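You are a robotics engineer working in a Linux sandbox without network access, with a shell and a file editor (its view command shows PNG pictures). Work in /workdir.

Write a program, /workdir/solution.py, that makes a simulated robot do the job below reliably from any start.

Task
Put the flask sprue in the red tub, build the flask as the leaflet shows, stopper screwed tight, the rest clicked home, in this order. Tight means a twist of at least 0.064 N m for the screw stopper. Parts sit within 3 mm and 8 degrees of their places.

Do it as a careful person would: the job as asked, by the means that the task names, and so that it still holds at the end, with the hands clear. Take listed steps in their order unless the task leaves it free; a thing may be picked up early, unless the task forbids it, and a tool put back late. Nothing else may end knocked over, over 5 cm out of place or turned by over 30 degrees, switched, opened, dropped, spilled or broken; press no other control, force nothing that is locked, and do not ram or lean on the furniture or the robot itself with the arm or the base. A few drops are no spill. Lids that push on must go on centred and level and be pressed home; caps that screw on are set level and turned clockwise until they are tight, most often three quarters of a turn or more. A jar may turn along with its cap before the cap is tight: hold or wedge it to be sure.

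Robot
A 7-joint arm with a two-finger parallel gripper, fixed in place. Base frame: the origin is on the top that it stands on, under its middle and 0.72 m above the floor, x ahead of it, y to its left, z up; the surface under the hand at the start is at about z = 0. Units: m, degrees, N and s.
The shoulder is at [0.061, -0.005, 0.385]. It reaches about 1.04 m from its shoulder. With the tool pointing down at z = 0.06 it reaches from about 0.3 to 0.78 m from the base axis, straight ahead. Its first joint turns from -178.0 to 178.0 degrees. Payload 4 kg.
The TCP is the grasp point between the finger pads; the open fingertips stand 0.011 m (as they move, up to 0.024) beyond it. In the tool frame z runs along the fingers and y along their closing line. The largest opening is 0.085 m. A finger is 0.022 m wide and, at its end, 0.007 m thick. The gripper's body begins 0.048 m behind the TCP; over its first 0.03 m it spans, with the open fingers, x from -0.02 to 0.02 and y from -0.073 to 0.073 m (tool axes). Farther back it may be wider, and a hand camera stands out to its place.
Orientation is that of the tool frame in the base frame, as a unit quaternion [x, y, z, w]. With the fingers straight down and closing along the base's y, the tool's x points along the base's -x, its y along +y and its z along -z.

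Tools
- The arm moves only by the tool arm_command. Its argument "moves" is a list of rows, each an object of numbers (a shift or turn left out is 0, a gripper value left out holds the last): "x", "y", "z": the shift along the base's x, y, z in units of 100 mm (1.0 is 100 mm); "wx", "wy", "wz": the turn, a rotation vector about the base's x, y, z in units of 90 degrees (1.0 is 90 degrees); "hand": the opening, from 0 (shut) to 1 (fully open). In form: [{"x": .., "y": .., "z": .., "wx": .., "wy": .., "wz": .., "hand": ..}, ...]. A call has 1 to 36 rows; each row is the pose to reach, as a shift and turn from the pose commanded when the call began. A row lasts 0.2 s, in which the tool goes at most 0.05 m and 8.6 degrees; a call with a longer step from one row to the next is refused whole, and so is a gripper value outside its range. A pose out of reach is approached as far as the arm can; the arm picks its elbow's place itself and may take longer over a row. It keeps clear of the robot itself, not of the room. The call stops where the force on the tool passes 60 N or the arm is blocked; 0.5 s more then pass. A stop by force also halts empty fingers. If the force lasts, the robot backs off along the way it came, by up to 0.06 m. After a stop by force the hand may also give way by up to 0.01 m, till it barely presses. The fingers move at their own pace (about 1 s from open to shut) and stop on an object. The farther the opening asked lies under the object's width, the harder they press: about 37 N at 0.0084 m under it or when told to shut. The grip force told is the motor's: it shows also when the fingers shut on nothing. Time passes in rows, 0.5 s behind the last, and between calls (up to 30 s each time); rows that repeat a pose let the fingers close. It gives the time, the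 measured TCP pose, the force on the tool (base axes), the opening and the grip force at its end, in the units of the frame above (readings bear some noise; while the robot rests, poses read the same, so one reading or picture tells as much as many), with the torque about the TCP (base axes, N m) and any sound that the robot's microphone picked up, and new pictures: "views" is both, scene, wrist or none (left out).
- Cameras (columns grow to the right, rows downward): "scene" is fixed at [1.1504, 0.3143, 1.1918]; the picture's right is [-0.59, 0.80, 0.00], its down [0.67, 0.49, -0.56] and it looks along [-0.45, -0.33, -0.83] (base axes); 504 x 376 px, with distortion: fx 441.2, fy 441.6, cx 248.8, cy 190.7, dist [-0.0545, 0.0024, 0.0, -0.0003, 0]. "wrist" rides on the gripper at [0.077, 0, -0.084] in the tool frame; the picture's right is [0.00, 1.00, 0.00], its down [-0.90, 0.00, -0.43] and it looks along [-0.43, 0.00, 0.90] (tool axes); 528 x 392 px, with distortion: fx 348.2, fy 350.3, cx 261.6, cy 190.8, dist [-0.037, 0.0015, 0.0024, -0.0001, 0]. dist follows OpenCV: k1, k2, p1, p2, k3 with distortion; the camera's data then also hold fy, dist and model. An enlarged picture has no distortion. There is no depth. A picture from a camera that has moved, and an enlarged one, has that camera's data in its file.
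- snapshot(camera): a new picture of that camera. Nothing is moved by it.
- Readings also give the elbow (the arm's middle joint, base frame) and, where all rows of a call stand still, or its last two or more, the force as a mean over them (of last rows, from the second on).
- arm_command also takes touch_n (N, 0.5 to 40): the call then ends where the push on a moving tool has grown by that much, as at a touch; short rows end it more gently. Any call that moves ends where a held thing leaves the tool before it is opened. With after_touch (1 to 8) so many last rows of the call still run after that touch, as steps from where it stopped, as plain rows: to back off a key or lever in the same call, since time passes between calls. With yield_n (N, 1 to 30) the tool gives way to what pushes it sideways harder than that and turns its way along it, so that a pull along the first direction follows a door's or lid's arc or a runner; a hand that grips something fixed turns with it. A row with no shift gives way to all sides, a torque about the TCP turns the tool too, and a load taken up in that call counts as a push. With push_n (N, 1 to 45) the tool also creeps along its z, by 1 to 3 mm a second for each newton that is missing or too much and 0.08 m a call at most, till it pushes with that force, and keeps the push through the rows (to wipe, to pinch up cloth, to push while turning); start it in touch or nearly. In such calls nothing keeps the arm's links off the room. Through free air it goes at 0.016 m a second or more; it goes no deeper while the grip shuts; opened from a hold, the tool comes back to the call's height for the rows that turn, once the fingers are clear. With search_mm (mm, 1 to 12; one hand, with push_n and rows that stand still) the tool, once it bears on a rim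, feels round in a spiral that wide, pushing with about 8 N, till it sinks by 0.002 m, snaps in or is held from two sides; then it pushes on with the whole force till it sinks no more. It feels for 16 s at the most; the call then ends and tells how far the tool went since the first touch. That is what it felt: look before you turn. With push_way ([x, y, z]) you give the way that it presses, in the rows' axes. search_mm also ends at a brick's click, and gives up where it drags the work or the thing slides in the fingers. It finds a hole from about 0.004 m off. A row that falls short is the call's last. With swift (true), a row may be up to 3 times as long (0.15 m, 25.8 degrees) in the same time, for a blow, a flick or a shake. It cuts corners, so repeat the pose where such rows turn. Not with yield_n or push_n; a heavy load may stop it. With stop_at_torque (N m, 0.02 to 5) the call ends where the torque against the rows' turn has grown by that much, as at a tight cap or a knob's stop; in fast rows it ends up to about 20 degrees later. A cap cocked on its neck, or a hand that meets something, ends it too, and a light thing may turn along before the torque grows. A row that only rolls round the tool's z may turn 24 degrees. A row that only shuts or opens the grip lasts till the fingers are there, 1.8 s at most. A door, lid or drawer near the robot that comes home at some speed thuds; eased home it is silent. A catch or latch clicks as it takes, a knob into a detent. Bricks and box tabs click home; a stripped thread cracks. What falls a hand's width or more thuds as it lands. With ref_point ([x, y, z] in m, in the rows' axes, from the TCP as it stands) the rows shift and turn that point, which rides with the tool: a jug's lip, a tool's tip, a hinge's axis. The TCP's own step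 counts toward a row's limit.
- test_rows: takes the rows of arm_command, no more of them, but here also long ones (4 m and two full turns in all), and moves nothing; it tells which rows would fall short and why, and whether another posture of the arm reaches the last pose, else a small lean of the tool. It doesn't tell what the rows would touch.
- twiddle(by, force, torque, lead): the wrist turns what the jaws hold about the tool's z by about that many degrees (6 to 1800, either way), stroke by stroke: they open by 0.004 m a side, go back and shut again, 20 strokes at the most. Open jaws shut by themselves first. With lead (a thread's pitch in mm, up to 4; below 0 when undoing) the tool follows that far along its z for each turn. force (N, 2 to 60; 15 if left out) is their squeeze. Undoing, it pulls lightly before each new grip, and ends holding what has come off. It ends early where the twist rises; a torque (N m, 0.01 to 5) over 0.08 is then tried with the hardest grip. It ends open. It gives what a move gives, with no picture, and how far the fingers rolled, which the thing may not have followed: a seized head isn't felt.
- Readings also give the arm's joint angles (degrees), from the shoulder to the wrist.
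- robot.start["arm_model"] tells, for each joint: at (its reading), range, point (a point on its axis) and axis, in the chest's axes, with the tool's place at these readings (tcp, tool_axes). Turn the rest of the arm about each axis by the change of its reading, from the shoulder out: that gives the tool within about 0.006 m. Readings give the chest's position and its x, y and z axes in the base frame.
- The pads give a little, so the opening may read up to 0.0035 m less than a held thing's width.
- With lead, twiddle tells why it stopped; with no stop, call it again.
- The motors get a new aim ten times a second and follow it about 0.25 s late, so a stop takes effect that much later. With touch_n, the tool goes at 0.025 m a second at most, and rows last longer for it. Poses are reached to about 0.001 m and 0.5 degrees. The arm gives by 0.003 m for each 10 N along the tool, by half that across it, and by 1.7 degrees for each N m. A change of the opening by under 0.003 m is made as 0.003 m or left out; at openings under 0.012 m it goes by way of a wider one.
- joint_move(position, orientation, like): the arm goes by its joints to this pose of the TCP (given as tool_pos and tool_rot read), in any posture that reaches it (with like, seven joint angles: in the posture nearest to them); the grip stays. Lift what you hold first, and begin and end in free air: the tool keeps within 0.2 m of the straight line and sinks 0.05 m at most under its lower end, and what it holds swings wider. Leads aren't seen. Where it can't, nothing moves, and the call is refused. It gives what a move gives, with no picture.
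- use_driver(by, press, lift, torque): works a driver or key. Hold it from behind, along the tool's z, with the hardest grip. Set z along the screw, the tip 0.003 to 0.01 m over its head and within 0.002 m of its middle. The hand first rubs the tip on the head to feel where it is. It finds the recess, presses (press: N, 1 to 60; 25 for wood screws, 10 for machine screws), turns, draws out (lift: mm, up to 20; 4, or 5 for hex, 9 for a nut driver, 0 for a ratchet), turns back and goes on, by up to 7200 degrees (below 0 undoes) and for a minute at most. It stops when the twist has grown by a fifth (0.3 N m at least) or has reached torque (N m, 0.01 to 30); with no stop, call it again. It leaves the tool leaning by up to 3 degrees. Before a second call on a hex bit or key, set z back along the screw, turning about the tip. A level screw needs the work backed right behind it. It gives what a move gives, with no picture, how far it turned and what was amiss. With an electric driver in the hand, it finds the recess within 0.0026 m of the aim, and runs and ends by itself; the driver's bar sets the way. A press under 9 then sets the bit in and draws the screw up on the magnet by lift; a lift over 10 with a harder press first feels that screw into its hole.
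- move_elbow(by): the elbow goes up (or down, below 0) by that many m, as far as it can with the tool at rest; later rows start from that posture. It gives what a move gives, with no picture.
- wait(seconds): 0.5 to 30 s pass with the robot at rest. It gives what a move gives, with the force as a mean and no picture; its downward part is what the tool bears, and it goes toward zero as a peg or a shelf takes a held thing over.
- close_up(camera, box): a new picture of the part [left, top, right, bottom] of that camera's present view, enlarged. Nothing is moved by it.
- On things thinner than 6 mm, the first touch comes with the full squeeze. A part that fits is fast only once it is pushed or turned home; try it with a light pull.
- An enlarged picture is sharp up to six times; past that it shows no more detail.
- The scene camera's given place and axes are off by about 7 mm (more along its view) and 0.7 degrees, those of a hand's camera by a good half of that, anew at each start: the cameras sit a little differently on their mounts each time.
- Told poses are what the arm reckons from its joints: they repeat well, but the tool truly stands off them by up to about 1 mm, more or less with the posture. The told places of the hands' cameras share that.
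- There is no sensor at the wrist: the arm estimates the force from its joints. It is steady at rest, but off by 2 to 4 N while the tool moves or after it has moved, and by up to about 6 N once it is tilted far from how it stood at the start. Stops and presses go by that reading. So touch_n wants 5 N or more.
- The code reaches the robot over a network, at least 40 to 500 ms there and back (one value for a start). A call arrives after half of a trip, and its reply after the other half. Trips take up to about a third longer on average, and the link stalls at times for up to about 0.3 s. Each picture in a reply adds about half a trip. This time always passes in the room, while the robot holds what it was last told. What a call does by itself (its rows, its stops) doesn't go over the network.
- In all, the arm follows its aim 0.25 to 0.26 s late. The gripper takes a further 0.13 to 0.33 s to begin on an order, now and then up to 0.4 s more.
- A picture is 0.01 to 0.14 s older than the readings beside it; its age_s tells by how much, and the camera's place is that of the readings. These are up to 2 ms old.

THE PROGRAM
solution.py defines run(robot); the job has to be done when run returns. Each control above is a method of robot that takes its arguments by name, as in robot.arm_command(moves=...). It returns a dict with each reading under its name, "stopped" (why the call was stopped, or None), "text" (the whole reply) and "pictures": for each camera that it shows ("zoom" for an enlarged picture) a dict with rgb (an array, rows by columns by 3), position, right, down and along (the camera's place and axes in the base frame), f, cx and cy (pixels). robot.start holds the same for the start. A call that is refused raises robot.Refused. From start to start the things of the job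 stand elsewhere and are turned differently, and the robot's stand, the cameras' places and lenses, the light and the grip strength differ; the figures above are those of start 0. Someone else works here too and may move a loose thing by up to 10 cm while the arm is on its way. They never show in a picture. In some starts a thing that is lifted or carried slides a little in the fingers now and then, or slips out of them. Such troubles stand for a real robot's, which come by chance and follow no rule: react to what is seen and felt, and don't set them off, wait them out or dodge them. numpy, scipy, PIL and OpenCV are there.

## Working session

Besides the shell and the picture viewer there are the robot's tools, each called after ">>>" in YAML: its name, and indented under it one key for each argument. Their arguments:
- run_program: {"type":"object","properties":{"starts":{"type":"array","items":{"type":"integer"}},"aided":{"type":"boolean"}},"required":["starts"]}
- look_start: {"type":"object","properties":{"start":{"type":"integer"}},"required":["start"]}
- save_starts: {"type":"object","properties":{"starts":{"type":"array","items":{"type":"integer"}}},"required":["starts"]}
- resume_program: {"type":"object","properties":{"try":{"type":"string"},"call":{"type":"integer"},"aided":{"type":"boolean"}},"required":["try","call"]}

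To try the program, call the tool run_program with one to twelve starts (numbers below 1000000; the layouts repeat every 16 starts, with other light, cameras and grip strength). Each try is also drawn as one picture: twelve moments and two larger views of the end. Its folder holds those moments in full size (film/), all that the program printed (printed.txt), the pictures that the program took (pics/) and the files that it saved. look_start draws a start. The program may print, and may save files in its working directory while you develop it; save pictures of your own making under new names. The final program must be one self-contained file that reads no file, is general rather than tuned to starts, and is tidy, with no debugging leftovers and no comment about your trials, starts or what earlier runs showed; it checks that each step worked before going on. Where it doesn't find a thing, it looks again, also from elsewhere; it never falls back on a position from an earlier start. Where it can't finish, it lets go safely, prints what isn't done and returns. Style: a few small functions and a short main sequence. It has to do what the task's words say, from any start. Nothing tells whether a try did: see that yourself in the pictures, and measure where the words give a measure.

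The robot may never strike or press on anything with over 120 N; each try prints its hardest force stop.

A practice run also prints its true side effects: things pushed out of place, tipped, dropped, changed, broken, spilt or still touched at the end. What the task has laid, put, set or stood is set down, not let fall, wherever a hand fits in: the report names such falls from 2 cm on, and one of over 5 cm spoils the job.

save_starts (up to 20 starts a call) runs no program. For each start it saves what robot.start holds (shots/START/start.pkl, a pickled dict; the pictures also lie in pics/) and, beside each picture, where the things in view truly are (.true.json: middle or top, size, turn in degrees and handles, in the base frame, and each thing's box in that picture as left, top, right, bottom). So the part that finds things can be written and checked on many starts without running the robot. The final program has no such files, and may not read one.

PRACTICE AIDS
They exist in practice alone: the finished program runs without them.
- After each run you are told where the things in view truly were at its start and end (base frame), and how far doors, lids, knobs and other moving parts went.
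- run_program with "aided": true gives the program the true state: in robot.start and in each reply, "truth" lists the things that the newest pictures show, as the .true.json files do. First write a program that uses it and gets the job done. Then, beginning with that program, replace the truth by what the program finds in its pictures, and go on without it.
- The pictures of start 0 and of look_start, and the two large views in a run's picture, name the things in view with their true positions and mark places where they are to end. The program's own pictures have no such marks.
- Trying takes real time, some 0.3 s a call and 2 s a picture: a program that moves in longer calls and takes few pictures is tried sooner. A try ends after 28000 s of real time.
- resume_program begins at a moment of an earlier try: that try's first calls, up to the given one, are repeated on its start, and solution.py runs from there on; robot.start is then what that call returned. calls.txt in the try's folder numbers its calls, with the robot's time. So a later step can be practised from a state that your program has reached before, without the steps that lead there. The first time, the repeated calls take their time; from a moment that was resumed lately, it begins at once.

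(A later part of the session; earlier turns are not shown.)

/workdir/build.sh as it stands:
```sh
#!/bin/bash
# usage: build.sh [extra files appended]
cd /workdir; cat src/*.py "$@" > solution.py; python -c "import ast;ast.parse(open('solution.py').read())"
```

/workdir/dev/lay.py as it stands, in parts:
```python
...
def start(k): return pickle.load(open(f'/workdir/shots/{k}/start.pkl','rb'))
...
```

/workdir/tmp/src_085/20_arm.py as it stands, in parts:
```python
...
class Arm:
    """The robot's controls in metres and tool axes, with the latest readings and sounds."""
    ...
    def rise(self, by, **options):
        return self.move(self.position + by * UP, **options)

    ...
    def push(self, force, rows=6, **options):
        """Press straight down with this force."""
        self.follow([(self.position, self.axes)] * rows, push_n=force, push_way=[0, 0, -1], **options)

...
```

View /workdir/tmp/m.png

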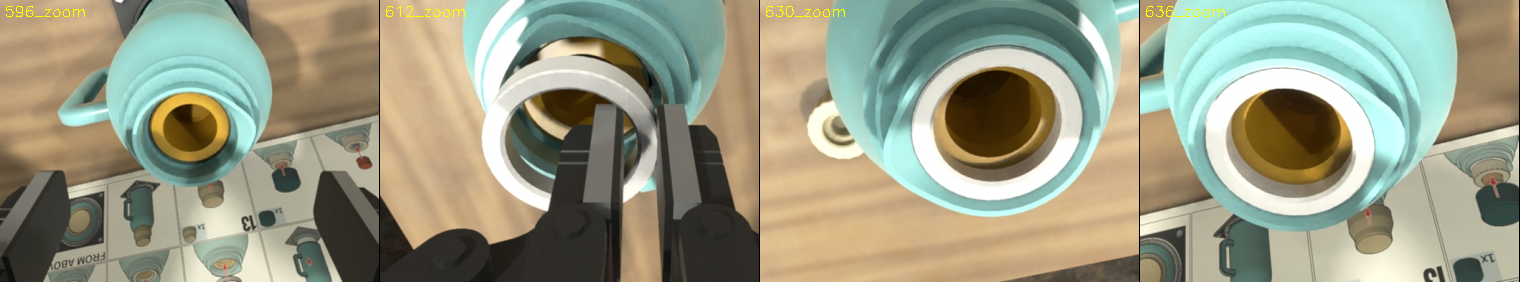

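```bash
cd /workdir && cat > tmp/p253.py <<'EOF'


def run(robot):
    robot.start['pictures']={'wrist':robot.snapshot(camera='wrist')['pictures']['wrist']}
    arm=Arm(robot); print(robot.start['text'][:420])
    rd=Arm.read
    def read(s,r): rd(s,r); s.last=r
    Arm.read=read
    def st(tag):
        r=robot.snapshot(camera='scene'); q=getattr(arm,'last',robot.start)
        print(tag,np.round(arm.position*1e3,1),q['wrist_force'],arm.opening,[(t['name'][-6:], t['centre'], t['tilt']) for t in r['truth'] if any(k in t['name'] for k in('shell','foot','gasket'))],arm.heard,arm.stopped)
    st('start')
    arm.push(30.0,rows=8); st('30')
    arm.push(2,rows=5); st('2')
    arm.rise(0.04); st('up')
EOF
./build.sh tmp/p253.py
```

```text
(no output)
```

>>> resume_program:
  try: "085_start253"
  call: 567
  aided: true

```text
start 253: the program ran to its end; ended at 1101 s after 8 calls; force stops 0; side effects: none; picture: runs/086_start253/film.png
truly, at the start (base frame, m): flask sprue middle [0.402, -0.177, 0.216], turned 165.0 degrees; flask foot middle [0.594, 0.056, 0.01], turned 74.0 degrees; liner cushion middle [0.466, -0.024, 0.01], turned 95.0 degrees; steel liner middle [0.905, -0.34, 0.085], turned 174.0 degrees; rubber collar middle [0.771, -0.139, 0.005], turned -66.0 degrees; tea strainer middle [0.943, -0.014, 0.019], turned 125.0 degrees; inner cup middle [0.303, 0.047, 0.015], turned -159.0 degrees; small flask shell middle [0.385, -0.173, 0.098], turned 165.0 degrees; neck gasket middle [0.524, -0.219, 0.004], turned 52.0 degrees; screw stopper middle [0.691, -0.058, 0.013], turned -33.0 degrees; pouring button middle [0.545, -0.057, 0.008], turned -121.0 degrees; flask cup middle [0.362, -0.041, 0.026], turned -175.0 degrees
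truly, at the end (base frame, m): flask sprue middle [0.23, -0.192, 0.036], turned 132.0 degrees; red tub top [0.231, -0.195, 0.004], turned 180.0 degrees; flask foot middle [0.601, -0.14, 0.016], turned 58.0 degrees; tea strainer middle [0.601, -0.14, 0.18], turned 112.0 degrees; inner cup middle [0.303, 0.047, 0.015], turned -159.0 degrees; small flask shell middle [0.583, -0.14, 0.112], turned -180.0 degrees; neck gasket middle [0.601, -0.14, 0.203], turned 69.0 degrees; screw stopper middle [0.691, -0.058, 0.013], turned -33.0 degrees; pouring button middle [0.545, -0.057, 0.008], turned -121.0 degrees; flask cup middle [0.362, -0.041, 0.026], turned -175.0 degrees; leaflet middle [0.588, -0.375, 0.133], turned -178.0 degrees
t: 1091.4
tool_pos: [0.6013, -0.1397, 0.2325]
tool_rot: [0.991, -0.132, 0.004, 0.0]
wrist_force: [0.3, 1.6, 0.4]
torque: [-0.1, 0.01, -0.1]
grip_width: 0.0211
finger_force: 0.2
joint angles: [-14.4, 42.3, 0.4, 77.1, -0.3, 60.3, -0.4]
elbow: [0.3329, -0.0761, 0.6961]
joints allow a turn about the tool's z of: [210.0, -210.0]
chest position: [-0.0001, -0.0001, 0.3849]
chest axes: [[1.0, 0.0, 0.0], [0.0, 1.0, 0.0], [0.0
start [ 601.3 -139.7  232.5] [0.3, 1.6, 0.4] 0.0211 [('k foot', [0.6, -0.14, 0.016], 0), (' shell', [0.583, -0.14, 0.112], 0), ('gasket', [0.601, -0.14, 0.204], 0)] [] stopped in row 15: the force on the tool changed by as much as was asked; the commanded pose now lies on the row's line, as far along as the tool got
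30 [ 603.8 -137.4  231.3] [-6.2, 3.3, 28.8] 0.0118 [('k foot', [0.601, -0.14, 0.016], 0), (' shell', [0.584, -0.14, 0.112], 0), ('gasket', [0.602, -0.141, 0.203], 0)] ['snap'] None
2 [ 601.3 -139.5  231.4] [-0.3, -0.8, 1.5] 0.0207 [('k foot', [0.601, -0.14, 0.016], 0), (' shell', [0.583, -0.14, 0.112], 0), ('gasket', [0.6, -0.14, 0.203], 0)] ['snap'] None
up [ 600.2 -139.2  269.9] [-0.5, 0.7, -1.9] 0.0211 [('k foot', [0.601, -0.14, 0.016], 0), (' shell', [0.583, -0.14, 0.112], 0), ('gasket', [0.601, -0.14, 0.203], 0)] ['snap'] None
```

```bash
cd /workdir && cat > tmp/p253.py <<'EOF'


def run(robot):
    robot.start['pictures']={'wrist':None}
    arm=Arm(robot)
    rd=Arm.read
    def read(s,r): rd(s,r); s.last=r
    Arm.read=read
    def st(tag,look=False):
        q=getattr(arm,'last',robot.start); r=robot.snapshot(camera='scene') if look else {'truth':[]}
        print(tag,q['t'],np.round(arm.position*1e3,1),q['wrist_force'],arm.opening,q['finger_force'],[(t['name'][-6:], t['centre'], t['tilt']) for t in r['truth'] if any(k in t['name'] for k in('shell','foot','gasket'))],arm.heard,arm.stopped)
    arm.push(30.0,rows=8); st('30')
    arm.push(2,rows=5); st('2')
    arm.rise(0.04); st('up',1); robot.snapshot(camera='wrist')
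    robot.wait(seconds=2); st('later',1)
EOF
./build.sh tmp/p253.py
```

```text
(no output)
```

>>> resume_program:
  try: "085_start253"
  call: 567
  aided: true

```text
start 253: the program ran to its end; ended at 1103 s after 7 calls; force stops 0; side effects: none; picture: runs/087_start253/film.png
truly, at the start (base frame, m): flask sprue middle [0.402, -0.177, 0.216], turned 165.0 degrees; flask foot middle [0.594, 0.056, 0.01], turned 74.0 degrees; liner cushion middle [0.466, -0.024, 0.01], turned 95.0 degrees; steel liner middle [0.905, -0.34, 0.085], turned 174.0 degrees; rubber collar middle [0.771, -0.139, 0.005], turned -66.0 degrees; tea strainer middle [0.943, -0.014, 0.019], turned 125.0 degrees; inner cup middle [0.303, 0.047, 0.015], turned -159.0 degrees; small flask shell middle [0.385, -0.173, 0.098], turned 165.0 degrees; neck gasket middle [0.524, -0.219, 0.004], turned 52.0 degrees; screw stopper middle [0.691, -0.058, 0.013], turned -33.0 degrees; pouring button middle [0.545, -0.057, 0.008], turned -121.0 degrees; flask cup middle [0.362, -0.041, 0.026], turned -175.0 degrees
truly, at the end (base frame, m): flask sprue middle [0.23, -0.192, 0.036], turned 132.0 degrees; red tub top [0.231, -0.195, 0.004], turned 180.0 degrees; flask foot middle [0.601, -0.14, 0.016], turned 58.0 degrees; tea strainer middle [0.601, -0.14, 0.18], turned 112.0 degrees; inner cup middle [0.303, 0.047, 0.015], turned -159.0 degrees; small flask shell middle [0.583, -0.14, 0.112], turned 180.0 degrees; neck gasket middle [0.601, -0.14, 0.203], turned 69.0 degrees; screw stopper middle [0.691, -0.058, 0.013], turned -33.0 degrees; pouring button middle [0.545, -0.057, 0.008], turned -121.0 degrees; flask cup middle [0.362, -0.041, 0.026], turned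 -175.0 degrees; leaflet middle [0.588, -0.375, 0.133], turned -178.0 degrees
30 1094.6 [ 603.4 -137.7  231. ] [-6.4, 2.4, 28.8] 0.0129 0.2 [] ['snap'] None
2 1096.5 [ 602.4 -138.5  230.9] [-1.4, 2.1, 4.2] 0.0211 0.1 [] ['snap'] None
up 1097.8 [ 600.7 -139.4  267.3] [0.2, 1.1, -1.9] 0.0207 0.1 [('k foot', [0.601, -0.14, 0.016], 0), (' shell', [0.583, -0.14, 0.112], 0), ('gasket', [0.601, -0.14, 0.203], 0)] ['snap'] None
later 1097.8 [ 600.7 -139.4  267.3] [0.2, 1.1, -1.9] 0.0207 0.1 [('k foot', [0.601, -0.14, 0.016], 0), (' shell', [0.583, -0.14, 0.112], 0), ('gasket', [0.601, -0.14, 0.203], 0)] ['snap'] None
```

```bash
cd /workdir && ./build.sh && cmp solution.py tmp/solution_085.py && echo same && wc -l solution.py src/*.py && cat tmp/p253.py
```

```text
same
  1561 solution.py
   104 src/00_head.py
   132 src/10_geom.py
    83 src/20_arm.py
   233 src/30_plan.py
   195 src/40_see.py
   190 src/45_find.py
   282 src/50_handle.py
   342 src/60_job.py
  3122 total


def run(robot):
    robot.start['pictures']={'wrist':None}
    arm=Arm(robot)
    rd=Arm.read
    def read(s,r): rd(s,r); s.last=r
    Arm.read=read
    def st(tag,look=False):
        q=getattr(arm,'last',robot.start); r=robot.snapshot(camera='scene') if look else {'truth':[]}
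        print(tag,q['t'],np.round(arm.position*1e3,1),q['wrist_force'],arm.opening,q['finger_force'],[(t['name'][-6:], t['centre'], t['tilt']) for t in r['truth'] if any(k in t['name'] for k in('shell','foot','gasket'))],arm.heard,arm.stopped)
    arm.push(30.0,rows=8); st('30')
    arm.push(2,rows=5); st('2')
    arm.rise(0.04); st('up',1); robot.snapshot(camera='wrist')
    robot.wait(seconds=2); st('later',1)
runs/076 = survey-only probe (tmp/surv.py)
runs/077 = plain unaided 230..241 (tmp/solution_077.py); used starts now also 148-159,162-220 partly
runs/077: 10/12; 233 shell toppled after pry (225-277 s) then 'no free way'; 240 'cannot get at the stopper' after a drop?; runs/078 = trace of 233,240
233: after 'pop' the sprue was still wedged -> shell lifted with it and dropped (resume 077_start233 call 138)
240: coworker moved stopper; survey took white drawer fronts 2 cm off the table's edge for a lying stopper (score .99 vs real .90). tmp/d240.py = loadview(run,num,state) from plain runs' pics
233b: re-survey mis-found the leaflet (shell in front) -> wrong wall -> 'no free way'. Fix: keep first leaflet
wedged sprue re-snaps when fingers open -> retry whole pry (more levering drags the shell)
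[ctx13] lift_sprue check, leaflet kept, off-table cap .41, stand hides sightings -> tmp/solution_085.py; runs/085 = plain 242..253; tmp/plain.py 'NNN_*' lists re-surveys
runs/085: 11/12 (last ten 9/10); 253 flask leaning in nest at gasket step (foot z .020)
```

```bash
cd /workdir && ls runs | tail -20 && sed -n 555,590p runs/085_start253/calls.txt | cut -c1-260
```

```text
079_start233
080_start233
081_start233
082_start233
083_start233
084_start233
085_start242
085_start243
085_start244
085_start245
085_start246
085_start247
085_start248
085_start249
085_start250
085_start251
085_start252
085_start253
086_start253
087_start253
555 1071.6 s joint_move
556 1074.0 s arm_command
557 1074.4 s close_up
558 1075.9 s arm_command
559 1077.0 s arm_command
560 1078.8 s arm_command
561 1080.3 s arm_command
562 1081.9 s arm_command
563 1083.2 s arm_command
564 1084.4 s joint_move
565 1085.8 s arm_command
566 1087.4 s arm_command
567 1091.4 s arm_command
568 1094.6 s arm_command
569 1096.5 s arm_command
570 1098.6 s arm_command
571 1099.9 s arm_command
572 1105.5 s joint_move
573 1108.2 s arm_command
574 1108.5 s close_up
575 1110.1 s arm_command
576 1114.2 s joint_move
577 1118.2 s joint_move
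578 1122.3 s joint_move
579 1123.8 s arm_command
580 1124.2 s close_up
581 1125.7 s arm_command
582 1126.9 s arm_command
583 1128.7 s arm_command
584 1134.3 s joint_move
585 1135.5 s arm_command
586 1135.9 s close_up
587 1137.2 s arm_command
588 1139.8 s joint_move
589 1141.1 s arm_command
590 1141.5 s close_up
```

```bash
cd /workdir && cat src/00_head.py src/20_arm.py src/60_job.py
```

```text
"""Take the sprue out of the flask's shell, put it in the tub and build the flask on its fixture."""
import contextlib
import itertools
import re
from dataclasses import dataclass

import cv2
import numpy as np
from scipy.optimize import least_squares
from scipy.spatial.transform import Rotation


class Trouble(Exception):
    """A step did not work."""


# ---------------------------------------------------------------- the parts

# Ranges of brightness, redness and blueness, counted from those of the table.
COLOURS = {
    "wood": [(-0.9, 0.45), (-0.07, 0.08), (-0.11, 0.08)],
    "red": [(-1.6, 0.2), (0.33, 0.9), (-0.06, 0.25)],
    "orange": [(-0.6, 0.6), (0.12, 0.5), (-0.5, -0.02)],
    "yellow": [(-2.2, 0.8), (-0.15, 0.14), (-1.6, -0.22)],
    "teal": [(-1.0, 0.55), (-0.9, -0.27), (0.1, 0.35)],
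    "mint": [(-0.1, 0.9), (-0.7, -0.27), (0.1, 0.35)],
    "white": [(0.3, 1.2), (-0.25, -0.08), (-0.02, 0.3)],
    "paper": [(-0.5, 0.8), (-0.22, -0.09), (0.04, 0.25)],
    "black": [(-2.5, -0.15), (-0.24, -0.08), (0.1, 0.3)],
    "steel": [(-2.5, 1.2), (-0.25, -0.1), (0.12, 0.3)],
}


@dataclass
class Part:
    """A turned part. Its section is in mm; entry, release and seat count from the table, all else from its underside."""
    colour: str
    section: list
    width: float            # across the place where it is gripped
    tip: float              # height of the fingertips in that grip
    entry: float = 0.0      # where it first meets the flask
    seat: float = 0.0       # where it is home
    release: float = 0.0    # where it is let go, if the fingers cannot follow it home
    aside: float = 0.0      # from its axis to the grip, if it is taken by its wall
    play: float = 0.014     # how much wider the hand opens round it
    snap: float = 0.0       # the push that clicks it home
    press: float = None     # the opening at which the fingertips bear on its top
    rests: tuple = (0,)     # the tilts in which it can come to rest after a fall
    leans: tuple = (45, 55, 35, 90, 105, 120)   # the angles from its axis at which the hand may take it when it lies
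    rolls: tuple = (0,)                         # and how far round that axis from straight above
    skews: tuple = (20, 40, 60, 90)             # how far askew it may be grabbed when it lies, just to move it
    yaws: tuple = tuple(range(0, 360, 15))      # the ways round that the hand may take it when it stands

    def __post_init__(self):
        self.section = np.array(self.section) / 1000
        self.radius, self.height = self.section.max(axis=0)
        self.shoulder = self.section[self.section[:, 0] == self.radius, 1].max()
        self.sharp = 0.07 if self.height > 0.18 else 0.12
        self.release, self.opening = self.release or self.seat, min(self.width + self.play, 0.085)


PARTS = {
    "sprue": Part("mint", [(0, 0), (3.7, 0), (3.7, 63), (0, 63)], width=0.008, tip=0.0205, rests=(90,),
                  leans=(90, 75, 105, 60, 120, 45, 135), skews=(20, 40)),
    "foot": Part("teal", [(0, 0), (49, 0), (49, 8), (43.2, 8), (43.2, 20), (41.4, 20), (41.4, 4), (24.2, 4),
                          (24.2, 14.2), (21.8, 14.2), (21.8, 4), (0, 4)],
                 width=0.0042, tip=0.0097, entry=0.013, seat=0.006, aside=0.0422, play=0.01),
    "cushion": Part("red", [(0, 3), (12, 3), (13, 0), (19, 0), (20.5, 1.5), (20.5, 18.5), (19, 20), (13, 20), (12, 17), (0, 17)],
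                    width=0.041, tip=0.006, entry=0.0205, seat=0.010, release=0.0145, press=0.022, rests=(0, 90)),
    "liner": Part("steel", [(0, 0), (39, 0), (39, 131), (37, 141), (33, 149), (27.2, 155.3), (19, 155.3), (19, 169),
                            (16.2, 169), (14.8, 167.5), (14.8, 156), (36, 130), (36, 10), (0, 10)],
                  width=0.038, tip=0.157, entry=0.031, seat=0.0225, rests=(0, 90),
                  leans=(80, 85, 90, 75), rolls=(0, 20, 40, 52), skews=(0,)),
    "collar": Part("black", [(19.4, 0), (27, 0), (27, 10), (19.4, 10)],
                   width=0.0105, tip=0.002, entry=0.1915, seat=0.178, release=0.1895, aside=0.0217, play=0.01, press=0.042),
    "strainer": Part("yellow", [(0, 0), (14.4, 0), (14.4, 30), (19.1, 30), (19.1, 36), (18.2, 37), (13, 37), (13, 2), (0, 2)],
                     width=0.038, tip=0.023, entry=0.1915, seat=0.1615, release=0.166, press=0.022, rests=(0, 81, 180)),
    "shell": Part("mint", [(45, 0), (48, 0), (48, 138), (46.3, 150), (43.2, 160), (39, 170), (34.4, 178.5), (31, 178.5),
                           (31, 185), (29.5, 186.5), (25.5, 186.5), (25.5, 195), (24.2, 195), (22.3, 192.5), (22.3, 185.5),
                           (20.6, 185), (20.6, 179), (31, 174), (45, 138)],
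                  width=0.0515, tip=0.1875, entry=0.199, seat=0.014, snap=26.0, press=0.042, rests=(0, 90),
                  leans=(80, 85, 90, 75), rolls=(0, 20, 40, 52), skews=(),
                  yaws=(60, 75, 90, 105, 120, 240, 255, 270, 285, 300)),
    "gasket": Part("white", [(16.4, 0), (22, 0), (22, 8), (16.4, 8)],
                   width=0.0092, tip=0.0013, entry=0.209, seat=0.199, release=0.2077, aside=0.0174, play=0.008,
                   snap=30.0, press=0.021),
    "stopper": Part("white", [(0, 0), (16, 0), (16, 11), (21, 11), (21, 25), (12.4, 25), (11.4, 24), (11.4, 20), (7, 20),
                              (7, 10), (0, 10)],
                    width=0.042, tip=0.006, entry=0.209, seat=0.2005, release=0.2065, rests=(0, 90, 180)),
    "spring": Part("steel", [(4.2, 0), (6.6, 0), (6.6, 20), (4.2, 20)],
                   width=0.013, tip=0.009, entry=0.226, seat=0.211, release=0.2165, rests=(0, 90)),
    "button": Part("orange", [(0, 11), (7.3, 11), (7.3, 0), (11, 0), (11, 15), (10, 16), (0, 16)],
                   width=0.022, tip=0.007, entry=0.231, seat=0.220, snap=15.0, press=0.0, rests=(0, 90, 180)),
    "inner cup": Part("teal", [(0, 28), (22.7, 28), (22.7, 0), (25, 0), (25, 28.2), (23.2, 30), (0, 30)],
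                      width=0.050, tip=0.004, entry=0.236, seat=0.209, press=0.0, rests=(0, 90, 180),
                      rolls=(0, 20), skews=(20, 40)),
    "cup": Part("white", [(0, 50), (26.6, 50), (26.6, 38), (32.4, 22), (32.4, 0), (34.6, 0), (34.6, 22), (28.8, 38), (28.8, 50),
                          (27.1, 52), (0, 52)],
                width=0.069, tip=0.004, entry=0.239, seat=0.194, release=0.195, snap=15.0, press=0.0, rests=(0, 102, 180),
                rolls=(0, 20), skews=()),
}
ORDER = list(PARTS)[1:]


# ---------------------------------------------------------------- the arm

class Arm:
    """The robot's controls in metres and tool axes, with the latest readings and sounds."""

    def __init__(self, robot):
        self.robot, self.heard, self.mount, self.lens = robot, [], np.zeros(6), robot.start["pictures"]["wrist"]
        self.holding, self.hold, self.asked, self.wood = None, None, 0.085, None
        self.read(robot.start)

    def read(self, reply):
        self.position = np.array(reply["tool_pos"])
        self.axes = Rotation.from_quat(reply["tool_rot"]).as_matrix()
        self.opening, self.joints = reply["grip_width"], reply["joint angles"]
        self.stopped = reply["stopped"] or ("out of reach" if "out of reach" in reply["text"] else None)
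        self.heard += re.findall(r"heard: (.*)", reply["text"])

    def follow(self, poses, opening=None, step=0.04, **options):
        """Pass through the poses along straight lines. False if the arm was stopped on the way."""
        self.asked = self.asked if opening is None else opening
        poses = [pose for leg in zip([(self.position, self.axes), *poses], poses) for pose in line(*leg, step)]
        for first in range(0, len(poses), 36):
            rows = []
            for position, axes in poses[first:first + 36]:
                spin = Rotation.from_matrix(axes @ self.axes.T).as_rotvec(degrees=True)
                numbers = np.r_[(position - self.position) * 10, spin / 90].tolist()
                rows.append(dict(zip(("x", "y", "z", "wx", "wy", "wz"), numbers)))
                if opening is not None:
                    rows[-1]["hand"] = float(np.clip(opening / 0.085, 0.0, 1.0))
            self.read(self.robot.arm_command(moves=rows, **options))
            if self.stopped:
                return False
        return True

    def move(self, position, axes=None, step=0.03, **options):
        return self.follow([(position, self.axes if axes is None else axes)], step=step, **options)

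    def settle(self, position, axes):
        """Go there, then make up for what the arm fell short."""
        return self.move(position, axes) and self.move(position, axes)

    def rise(self, by, **options):
        return self.move(self.position + by * UP, **options)

    def grip(self, opening):
        self.follow([(self.position, self.axes)], opening=opening)

    def gripping(self):
        return self.opening > self.asked + 0.002

    def has_heard(self, sound):
        return any(sound in sounds for sounds in self.heard)

    def push(self, force, rows=6, **options):
        """Press straight down with this force."""
        self.follow([(self.position, self.axes)] * rows, push_n=force, push_way=[0, 0, -1], **options)

    def swing(self, goal):
        """Go to this posture by the joints, in short legs, so that the elbow stays up."""
        there = np.abs(goal - self.joints).max() < 12 and np.linalg.norm(stance(goal)[0] - self.position) < 0.01
        for joints in () if there else legs(self.joints, goal, 50)[1:]:
            position, axes = stance(joints)[:2]
            try:
                self.read(self.robot.joint_move(position=position.tolist(), like=joints.tolist(),
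                                                orientation=Rotation.from_matrix(axes).as_quat().tolist()))
            except self.robot.Refused:
                self.move(position, axes)
            if self.stopped:
                return False
        return True

    def look(self, at=None, size=0.0):
        """A picture from the hand's camera, enlarged to show a ball of this size round that point."""
        rows, across = self.lens["rgb"].shape[:2]
        box = np.array([0, 0, across, rows])
        if at is not None:
            seen = (at - self.position - self.axes @ CAMERA_AT) @ self.axes @ CAMERA_AXES
            half = np.clip(self.lens["f"] * size / 2 / seen[2] / rows, 0.085, 0.5) * box[2:]
            middle = np.clip(seen[:2] / seen[2] * self.lens["f"] + box[2:] / 2, half, box[2:] - half)
            box = np.r_[middle - half, middle + half].astype(int)
        return View(self.robot.close_up(camera="wrist", box=box.tolist())["pictures"]["zoom"], self)


# ---------------------------------------------------------------- the sprue

def look_round(arm, bench, thing, top, size):
    """Two close views of a standing thing from opposite sides, with the open fingers well over its top."""
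    views, swing = [], bearing(thing.at - SHOULDER)
    first = 90 if wrap(yaw_and_lean(arm.axes)[0] - swing) > 0 else -90
    for yaw in (first, -first):
        travel(arm, np.r_[thing.at[:2], top + 0.05], attitude(swing + yaw), obstacles(bench.things), 0.085)
        views.append(arm.look(np.r_[thing.at[:2], top], size))
    return views


def measure_shell(arm, bench, top):
    """Find the standing shell's axis and handle."""
    shell = bench.things["shell"]
    views = look_round(arm, bench, shell, top, 0.16)
    shell, sharp = fit(views, PARTS["shell"].section, shell, on_table(PARTS["shell"], shell, 0.012))
    yaw, clear = find_handle(views, shell)
    if sharp < PARTS["shell"].sharp or clear < 0.2:
        raise Trouble("the shell is not where it was")
    bench.things["shell"] = Thing(shell.at, yaw)


def pry_pose(shell, towards, side):
    """Fingers astride the sprue's post, leaning so that their ends bear on the shell's rim; also that point of the rim."""
    axes = attitude(towards, 25) if side > 0 else attitude(towards + 180, -25)
    rim = shell.point(0.195) + 0.019 * heading(towards)
    return rim - axes @ [0.006 * side, 0.0, 0.0244], axes, rim


def lift_sprue(arm, shell):
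    """Lift the gripped sprue, but set it down again if the shell comes along; true if it came free."""
    part = PARTS["shell"]
    arm.rise(0.015, step=0.005)
    view = arm.look(shell.point(part.tip), 0.14)
    stayed, came = (fit([view], part.section, Thing(shell.at + by * UP), on_table(part, shell, 0.006))[1] for by in (0.0, 0.015))
    arm.rise(0.015 if stayed > came else -0.015, step=0.003)
    return stayed > came


def pry_sprue(arm, bench, towards, side):
    """Grip the sprue by its post and lever it out over the shell's rim."""
    shell = bench.things["shell"]
    position, axes, rim = pry_pose(shell, towards, side)
    travel(arm, position + 0.07 * UP, axes, obstacles(bench.things), 0.022)
    locate(arm, "shell", shell, within=0.003)
    arm.move(position + 0.008 * UP, axes, step=0.005, touch_n=9)
    locate(arm, "shell", shell, within=0.003)
    arm.move(position + 0.008 * UP, axes)
    arm.grip(0.014)
    arm.rise(-0.02, step=0.002, touch_n=10)
    if not arm.stopped or abs(arm.position[2] - position[2]) > 0.005:
        raise Trouble("the fingers did not find the shell's rim")
    arm.rise(-0.003, step=0.002)
    arm.grip(0.0)
    if not arm.gripping():
        raise Trouble("the sprue's post is not between the fingers")
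    arm.heard.clear()
    lever = turn(np.cross(UP, heading(towards)), 1.5)
    for _ in range(8):
        if bench.sprue == "fast" and not arm.has_heard("pop"):
            arm.move(rim + lever @ (arm.position - rim), lever @ arm.axes, step=0.002)
    hold = Thing(shell.point(0.1845)).seen_from(arm.position, arm.axes)
    bench.sprue = "loose" if lift_sprue(arm, shell) else "fast"
    if bench.sprue == "fast":
        raise Trouble("the sprue did not come free")
    arm.holding, arm.hold = "sprue", hold


def look_at_tub(arm, bench):
    """A picture from over the tub; from other sides too if it is not where it was."""
    things = bench.things
    for yaw in (0, 75, -75, 0):
        spot = things["tub"].at
        travel(arm, spot + 0.3 * UP, attitude(bearing(spot - SHOULDER) + yaw, 5), obstacles(things), 0.085)
        view = arm.look()
        found = find_fittings([view], hull(spot + 0.01 * ROUND), ["tub"])
        things.update(found)
        if found and np.linalg.norm(things["tub"].at - spot) < 0.02:
            return view
    raise Trouble("the tub is not where it was")


def sprue_in_tub(arm, bench):
    view, tub = look_at_tub(arm, bench), bench.things["tub"]
    floor = tub.at + level_grid((-0.056, -0.056), (0.056, 0.056), 0.015, cell=0.001) @ tub.axes.T
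    return (view.sample(view.tones[..., 1], floor) < -0.1).sum() > 100


def put_in_tub(arm, bench):
    """Set the held sprue down on the floor of the tub, the same way up as it is now."""
    things, held = bench.things, arm.hold.carried_to(arm.position, arm.axes)
    look_at_tub(arm, bench)
    spots = things["tub"].at + level_grid((-0.02, -0.02), (0.03, 0.03), 0.004, cell=0.02).reshape(-1, 3) @ things["tub"].axes.T
    blocks = obstacles(things, but=["tub"])
    poses = [(spot, carrying(arm.hold, resting(PARTS["sprue"], spot, turn(UP, yaw) @ held.axes)))
             for spot in spots for yaw in range(0, 360, 15)]
    position, axes = max(poses, key=lambda pair: ease(pair[1], 0.03, blocks) - 0.15 * np.linalg.norm(pair[0] - things["tub"].at))[1]
    travel(arm, position + 0.07 * UP, axes, obstacles(things))
    check_grip(arm)
    arm.move(position + 0.015 * UP, axes, step=0.005, touch_n=8)
    lower(arm, -0.005)
    if underside(arm) > 0.025:
        raise Trouble("the sprue did not reach the tub's floor")
    arm.grip(0.03)
    arm.holding = None
    arm.rise(0.07, step=0.015)


def take_sprue(arm, bench):
    """Pry along the sprue's crossbar, which runs towards the handle, so that the fingertips go down beside it."""
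    bench.require("shell")
    for _ in range(3):
        if bench.things["shell"].upright:
            measure_shell(arm, bench, 0.248)
            shell, blocks = bench.things["shell"], obstacles(bench.things, but=["shell"])
            free, *way = max((ease(pry_pose(shell, *way)[:2], 0.016, blocks), *way)
                             for way in itertools.product((shell.yaw, shell.yaw + 180), (1, -1)))
            if free > ENOUGH:
                return pry_sprue(arm, bench, *way)
        stage(arm, bench, "shell")
    raise Trouble("the hand cannot get at the sprue")


def remove_sprue(arm, bench):
    """A sprue that fell and is neither on the table nor in the tub is under the shell or back in its neck."""
    if "sprue" in bench.things:
        pick_up(arm, bench, "sprue", *make_room(arm, bench, "sprue")[0][1:])
    elif bench.sprue == "fast":
        take_sprue(arm, bench)
    elif not arm.holding and not sprue_in_tub(arm, bench):
        stage(arm, bench, "shell", ["sprue"])
        take_sprue(arm, bench)
    if arm.holding:
        put_in_tub(arm, bench)
    if not sprue_in_tub(arm, bench):
        raise Trouble("the sprue is not in the tub")
    bench.sprue = "in the tub"


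# ---------------------------------------------------------------- building

def measure_part(arm, bench, name):
    """Find the part that was just put on the flask; returns how far it stands over its seat."""
    part, thing = PARTS[name], bench.things[name]
    views = look_round(arm, bench, thing, thing.at[2] + part.height, 2 * part.radius + 0.03)
    thing, sharp = fit(views, part.section, thing, shifts(*(0.005 * np.eye(3))))
    if sharp < part.sharp or thing.at[2] < part.seat - 0.004:
        bench.built.remove(name)
        del bench.things[name]
        raise Trouble(f"the {name} is not on the flask")
    bench.things[name] = Thing(thing.at, bench.things[name].yaw)
    return thing.at[2] - part.seat


def push_home(arm, part):
    """Push the part down, harder each time if it is to click and has not, then ease off."""
    for force in part.snap * np.array([1.0, 1.4, 1.8]) if part.snap else [8.0]:
        if not arm.has_heard("snap"):
            arm.push(min(float(force), 42.0), rows=8)
    arm.push(2, rows=5)


def press(arm, bench, name):
    """Press the part down with the fingertips."""
    part, thing = PARTS[name], bench.things[name]
    reach = part.height + fingertip(part.press)
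    travel(arm, thing.at + (reach + 0.03) * UP, attitude(yaw_and_lean(arm.axes)[0]), obstacles(bench.things))
    arm.grip(part.press)
    arm.rise(part.seat - 0.006 + reach - arm.position[2], step=0.003, touch_n=6)
    if arm.stopped:
        push_home(arm, part)
    bench.things[name] = Thing(np.r_[thing.at[:2], max(arm.position[2] - reach, part.seat)], thing.yaw)
    arm.rise(0.04)


def set_on(arm, bench, name, place):
    """Lower the held part into the flask, feeling for the way in if it bears on a rim."""
    part = PARTS[name]
    position, axes = carrying(arm.hold, place)
    above = (part.entry + 0.008 - place.at[2]) * UP
    travel(arm, position + above, axes, obstacles(bench.things))
    check_grip(arm)
    measure_hold(arm)
    position, axes = carrying(arm.hold, place)
    arm.settle(position + above, axes)
    for slid in (0.0025, 0.0025, 0.008, 0.008):
        lower(arm, part.release)
        if underside(arm) < part.release + slid or not arm.gripping():
            return
        arm.push(8, rows=3, search_mm=4)
        arm.push(2, rows=3)
        if underside(arm) > part.release + slid:
            arm.move(np.r_[position[:2], arm.position[2] + 0.002], step=0.002)
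    raise Trouble(f"the {name} does not go in")


def put_on(arm, bench, name, place):
    """Bring the part to the flask and let go of it there."""
    part = PARTS[name]
    if name == "shell":
        fetch(arm, bench, name, place)
    else:
        fetch(arm, bench, name)
        place = best_turn(part, arm.hold, place.at, obstacles(bench.things, but=["fixture", *bench.built]))[1]
    set_on(arm, bench, name, place)
    if part.snap and part.release == part.seat and arm.gripping():
        push_home(arm, part)
    let_go(arm, bench)


def add_part(arm, bench, name):
    """Put the part on the flask, press it home and see that it is. One that fell and is not on the table may be on the flask."""
    part, things = PARTS[name], bench.things
    if name not in bench.built:
        base = things["foot" if name == "shell" else bench.built[-1] if bench.built else "fixture"]
        place = Thing(np.r_[base.at[:2], part.release], bench.handle_yaw())
        arm.heard.clear()
        if name in things and np.linalg.norm((things[name].at - place.at)[:2]) > 0.004:
            put_on(arm, bench, name, place)
        things.setdefault(name, place)
        bench.built.append(name)
    for _ in range(3):
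        if part.press is not None and not arm.has_heard("snap"):
            press(arm, bench, name)
        home = measure_part(arm, bench, name) < 0.002 + (name == "stopper") * (part.release - part.seat)
        if home and (arm.has_heard("snap") or not part.snap):
            return
    if not home:
        raise Trouble(f"the {name} is not home")
    print(f"The {name} is down on its seat, but no click was heard.")


def grip_flask(arm, bench, tip, width, yaw):
    """Grip the flask on its axis, with the fingertips at this height."""
    position = np.r_[bench.things["shell"].at[:2], tip + fingertip(width)]
    axes = attitude(bearing(position - SHOULDER) + yaw)
    travel(arm, position + 0.045 * UP, axes, obstacles(bench.things), width + 0.014)
    arm.settle(position, axes)


def roll(arm, by, **options):
    arm.follow([(arm.position, turn(UP, angle) @ arm.axes) for angle in np.linspace(0, by, int(abs(by) / 2.5) + 2)[1:]], **options)


def tighten(arm, bench):
    """One stroke on the stopper, under a push that wedges the flask in its nest; true if the twist ended it early."""
    part = PARTS["stopper"]
    grip_flask(arm, bench, part.seat + 0.0125, part.width, 40)
    arm.grip(part.width - 0.009)
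    arm.push(10, rows=3)
    before = yaw_and_lean(arm.axes)[0]
    roll(arm, -80, push_n=10, push_way=[0, 0, -1], stop_at_torque=0.2)
    stuck = "torque" in (arm.stopped or "") and wrap(before - yaw_and_lean(arm.axes)[0]) < 15
    arm.push(2, rows=3)
    arm.grip(part.opening)
    arm.rise(0.04)
    return stuck


def screw_stopper(arm, bench):
    """Screw the stopper down until it twice withstands far more than the twist asked, or takes the flask along."""
    part, things = PARTS["stopper"], bench.things
    add_part(arm, bench, "stopper")
    if things["stopper"].at[2] > part.seat + 0.002:
        grip_flask(arm, bench, part.release + 0.0125, part.width, 60)
        arm.read(arm.robot.twiddle(by=660, force=15, torque=0.075, lead=3))
        arm.rise(0.03)
        things["stopper"] = Thing(np.r_[things["stopper"].at[:2], part.seat])
    measure_shell(arm, bench, part.seat + part.height)
    held = 0
    for _ in range(16):
        before, stuck = things["shell"].yaw, tighten(arm, bench)
        measure_shell(arm, bench, part.seat + part.height)
        held = held + 1 if stuck or wrap(before - things["shell"].yaw) > 4.0 else 0
        if held == 2:
            break
    if held < 2 or measure_part(arm, bench, "stopper") > 0.002:
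        raise Trouble("the stopper is not tight")


def align_handle(arm, bench):
    """Turn the flask in its nest until the handle points as the leaflet shows."""
    for _ in range(4):
        measure_shell(arm, bench, PARTS["stopper"].seat + PARTS["stopper"].height)
        off = wrap(bench.handle_yaw() - bench.things["shell"].yaw)
        if abs(off) < 3.0:
            return
        grip_flask(arm, bench, 0.1945, 0.062, -off / 2)
        arm.grip(0.053)
        roll(arm, off)
        arm.grip(0.076)
        arm.rise(0.05)
    raise Trouble("the handle does not point as the leaflet shows")


def recover(arm, bench):
    """Free the hand without dropping anything and lift it clear."""
    name = arm.holding
    if name and arm.gripping():
        arm.rise(0.04)
        place = free_place(name, arm.hold, bench.table, bench.obstacles_for(name, but=[]), [arm.position * [1, 1, 0]])
        if place:
            with contextlib.suppress(Trouble):
                return put_down(arm, bench, place)
    if arm.holding and arm.gripping():
        lower(arm, -0.012)
    arm.holding = None
    arm.grip(min(arm.opening + 0.008, 0.085))
    arm.rise(0.05)


def attempt(step, arm, bench, *arguments):
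    """Do the step; after a mishap, free the hand, look over the table and try again."""
    for left in (4, 3, 2, 1, 0):
        try:
            if (left < 4 or not bench.surveyed) and not arm.holding:
                survey(arm, bench)
            return step(arm, bench, *arguments)
        except Exception:
            if not (left and arm.holding == "sprue" and arm.gripping()):
                recover(arm, bench)
            if not left:
                raise


def run(robot):
    arm, bench = Arm(robot), Bench(robot)
    try:
        draw_in(arm, bench)
        attempt(remove_sprue, arm, bench)
        for name in ORDER:
            if name == "liner":
                attempt(clear_fixture, arm, bench)
            if name == "stopper":
                attempt(screw_stopper, arm, bench)
                attempt(align_handle, arm, bench)
            else:
                attempt(add_part, arm, bench, name)
    except Exception as trouble:
        print(f"Not finished: {trouble}. Not built in: {', '.join(bench.loose()) or 'nothing'}.")
    arm.rise(0.08)
```

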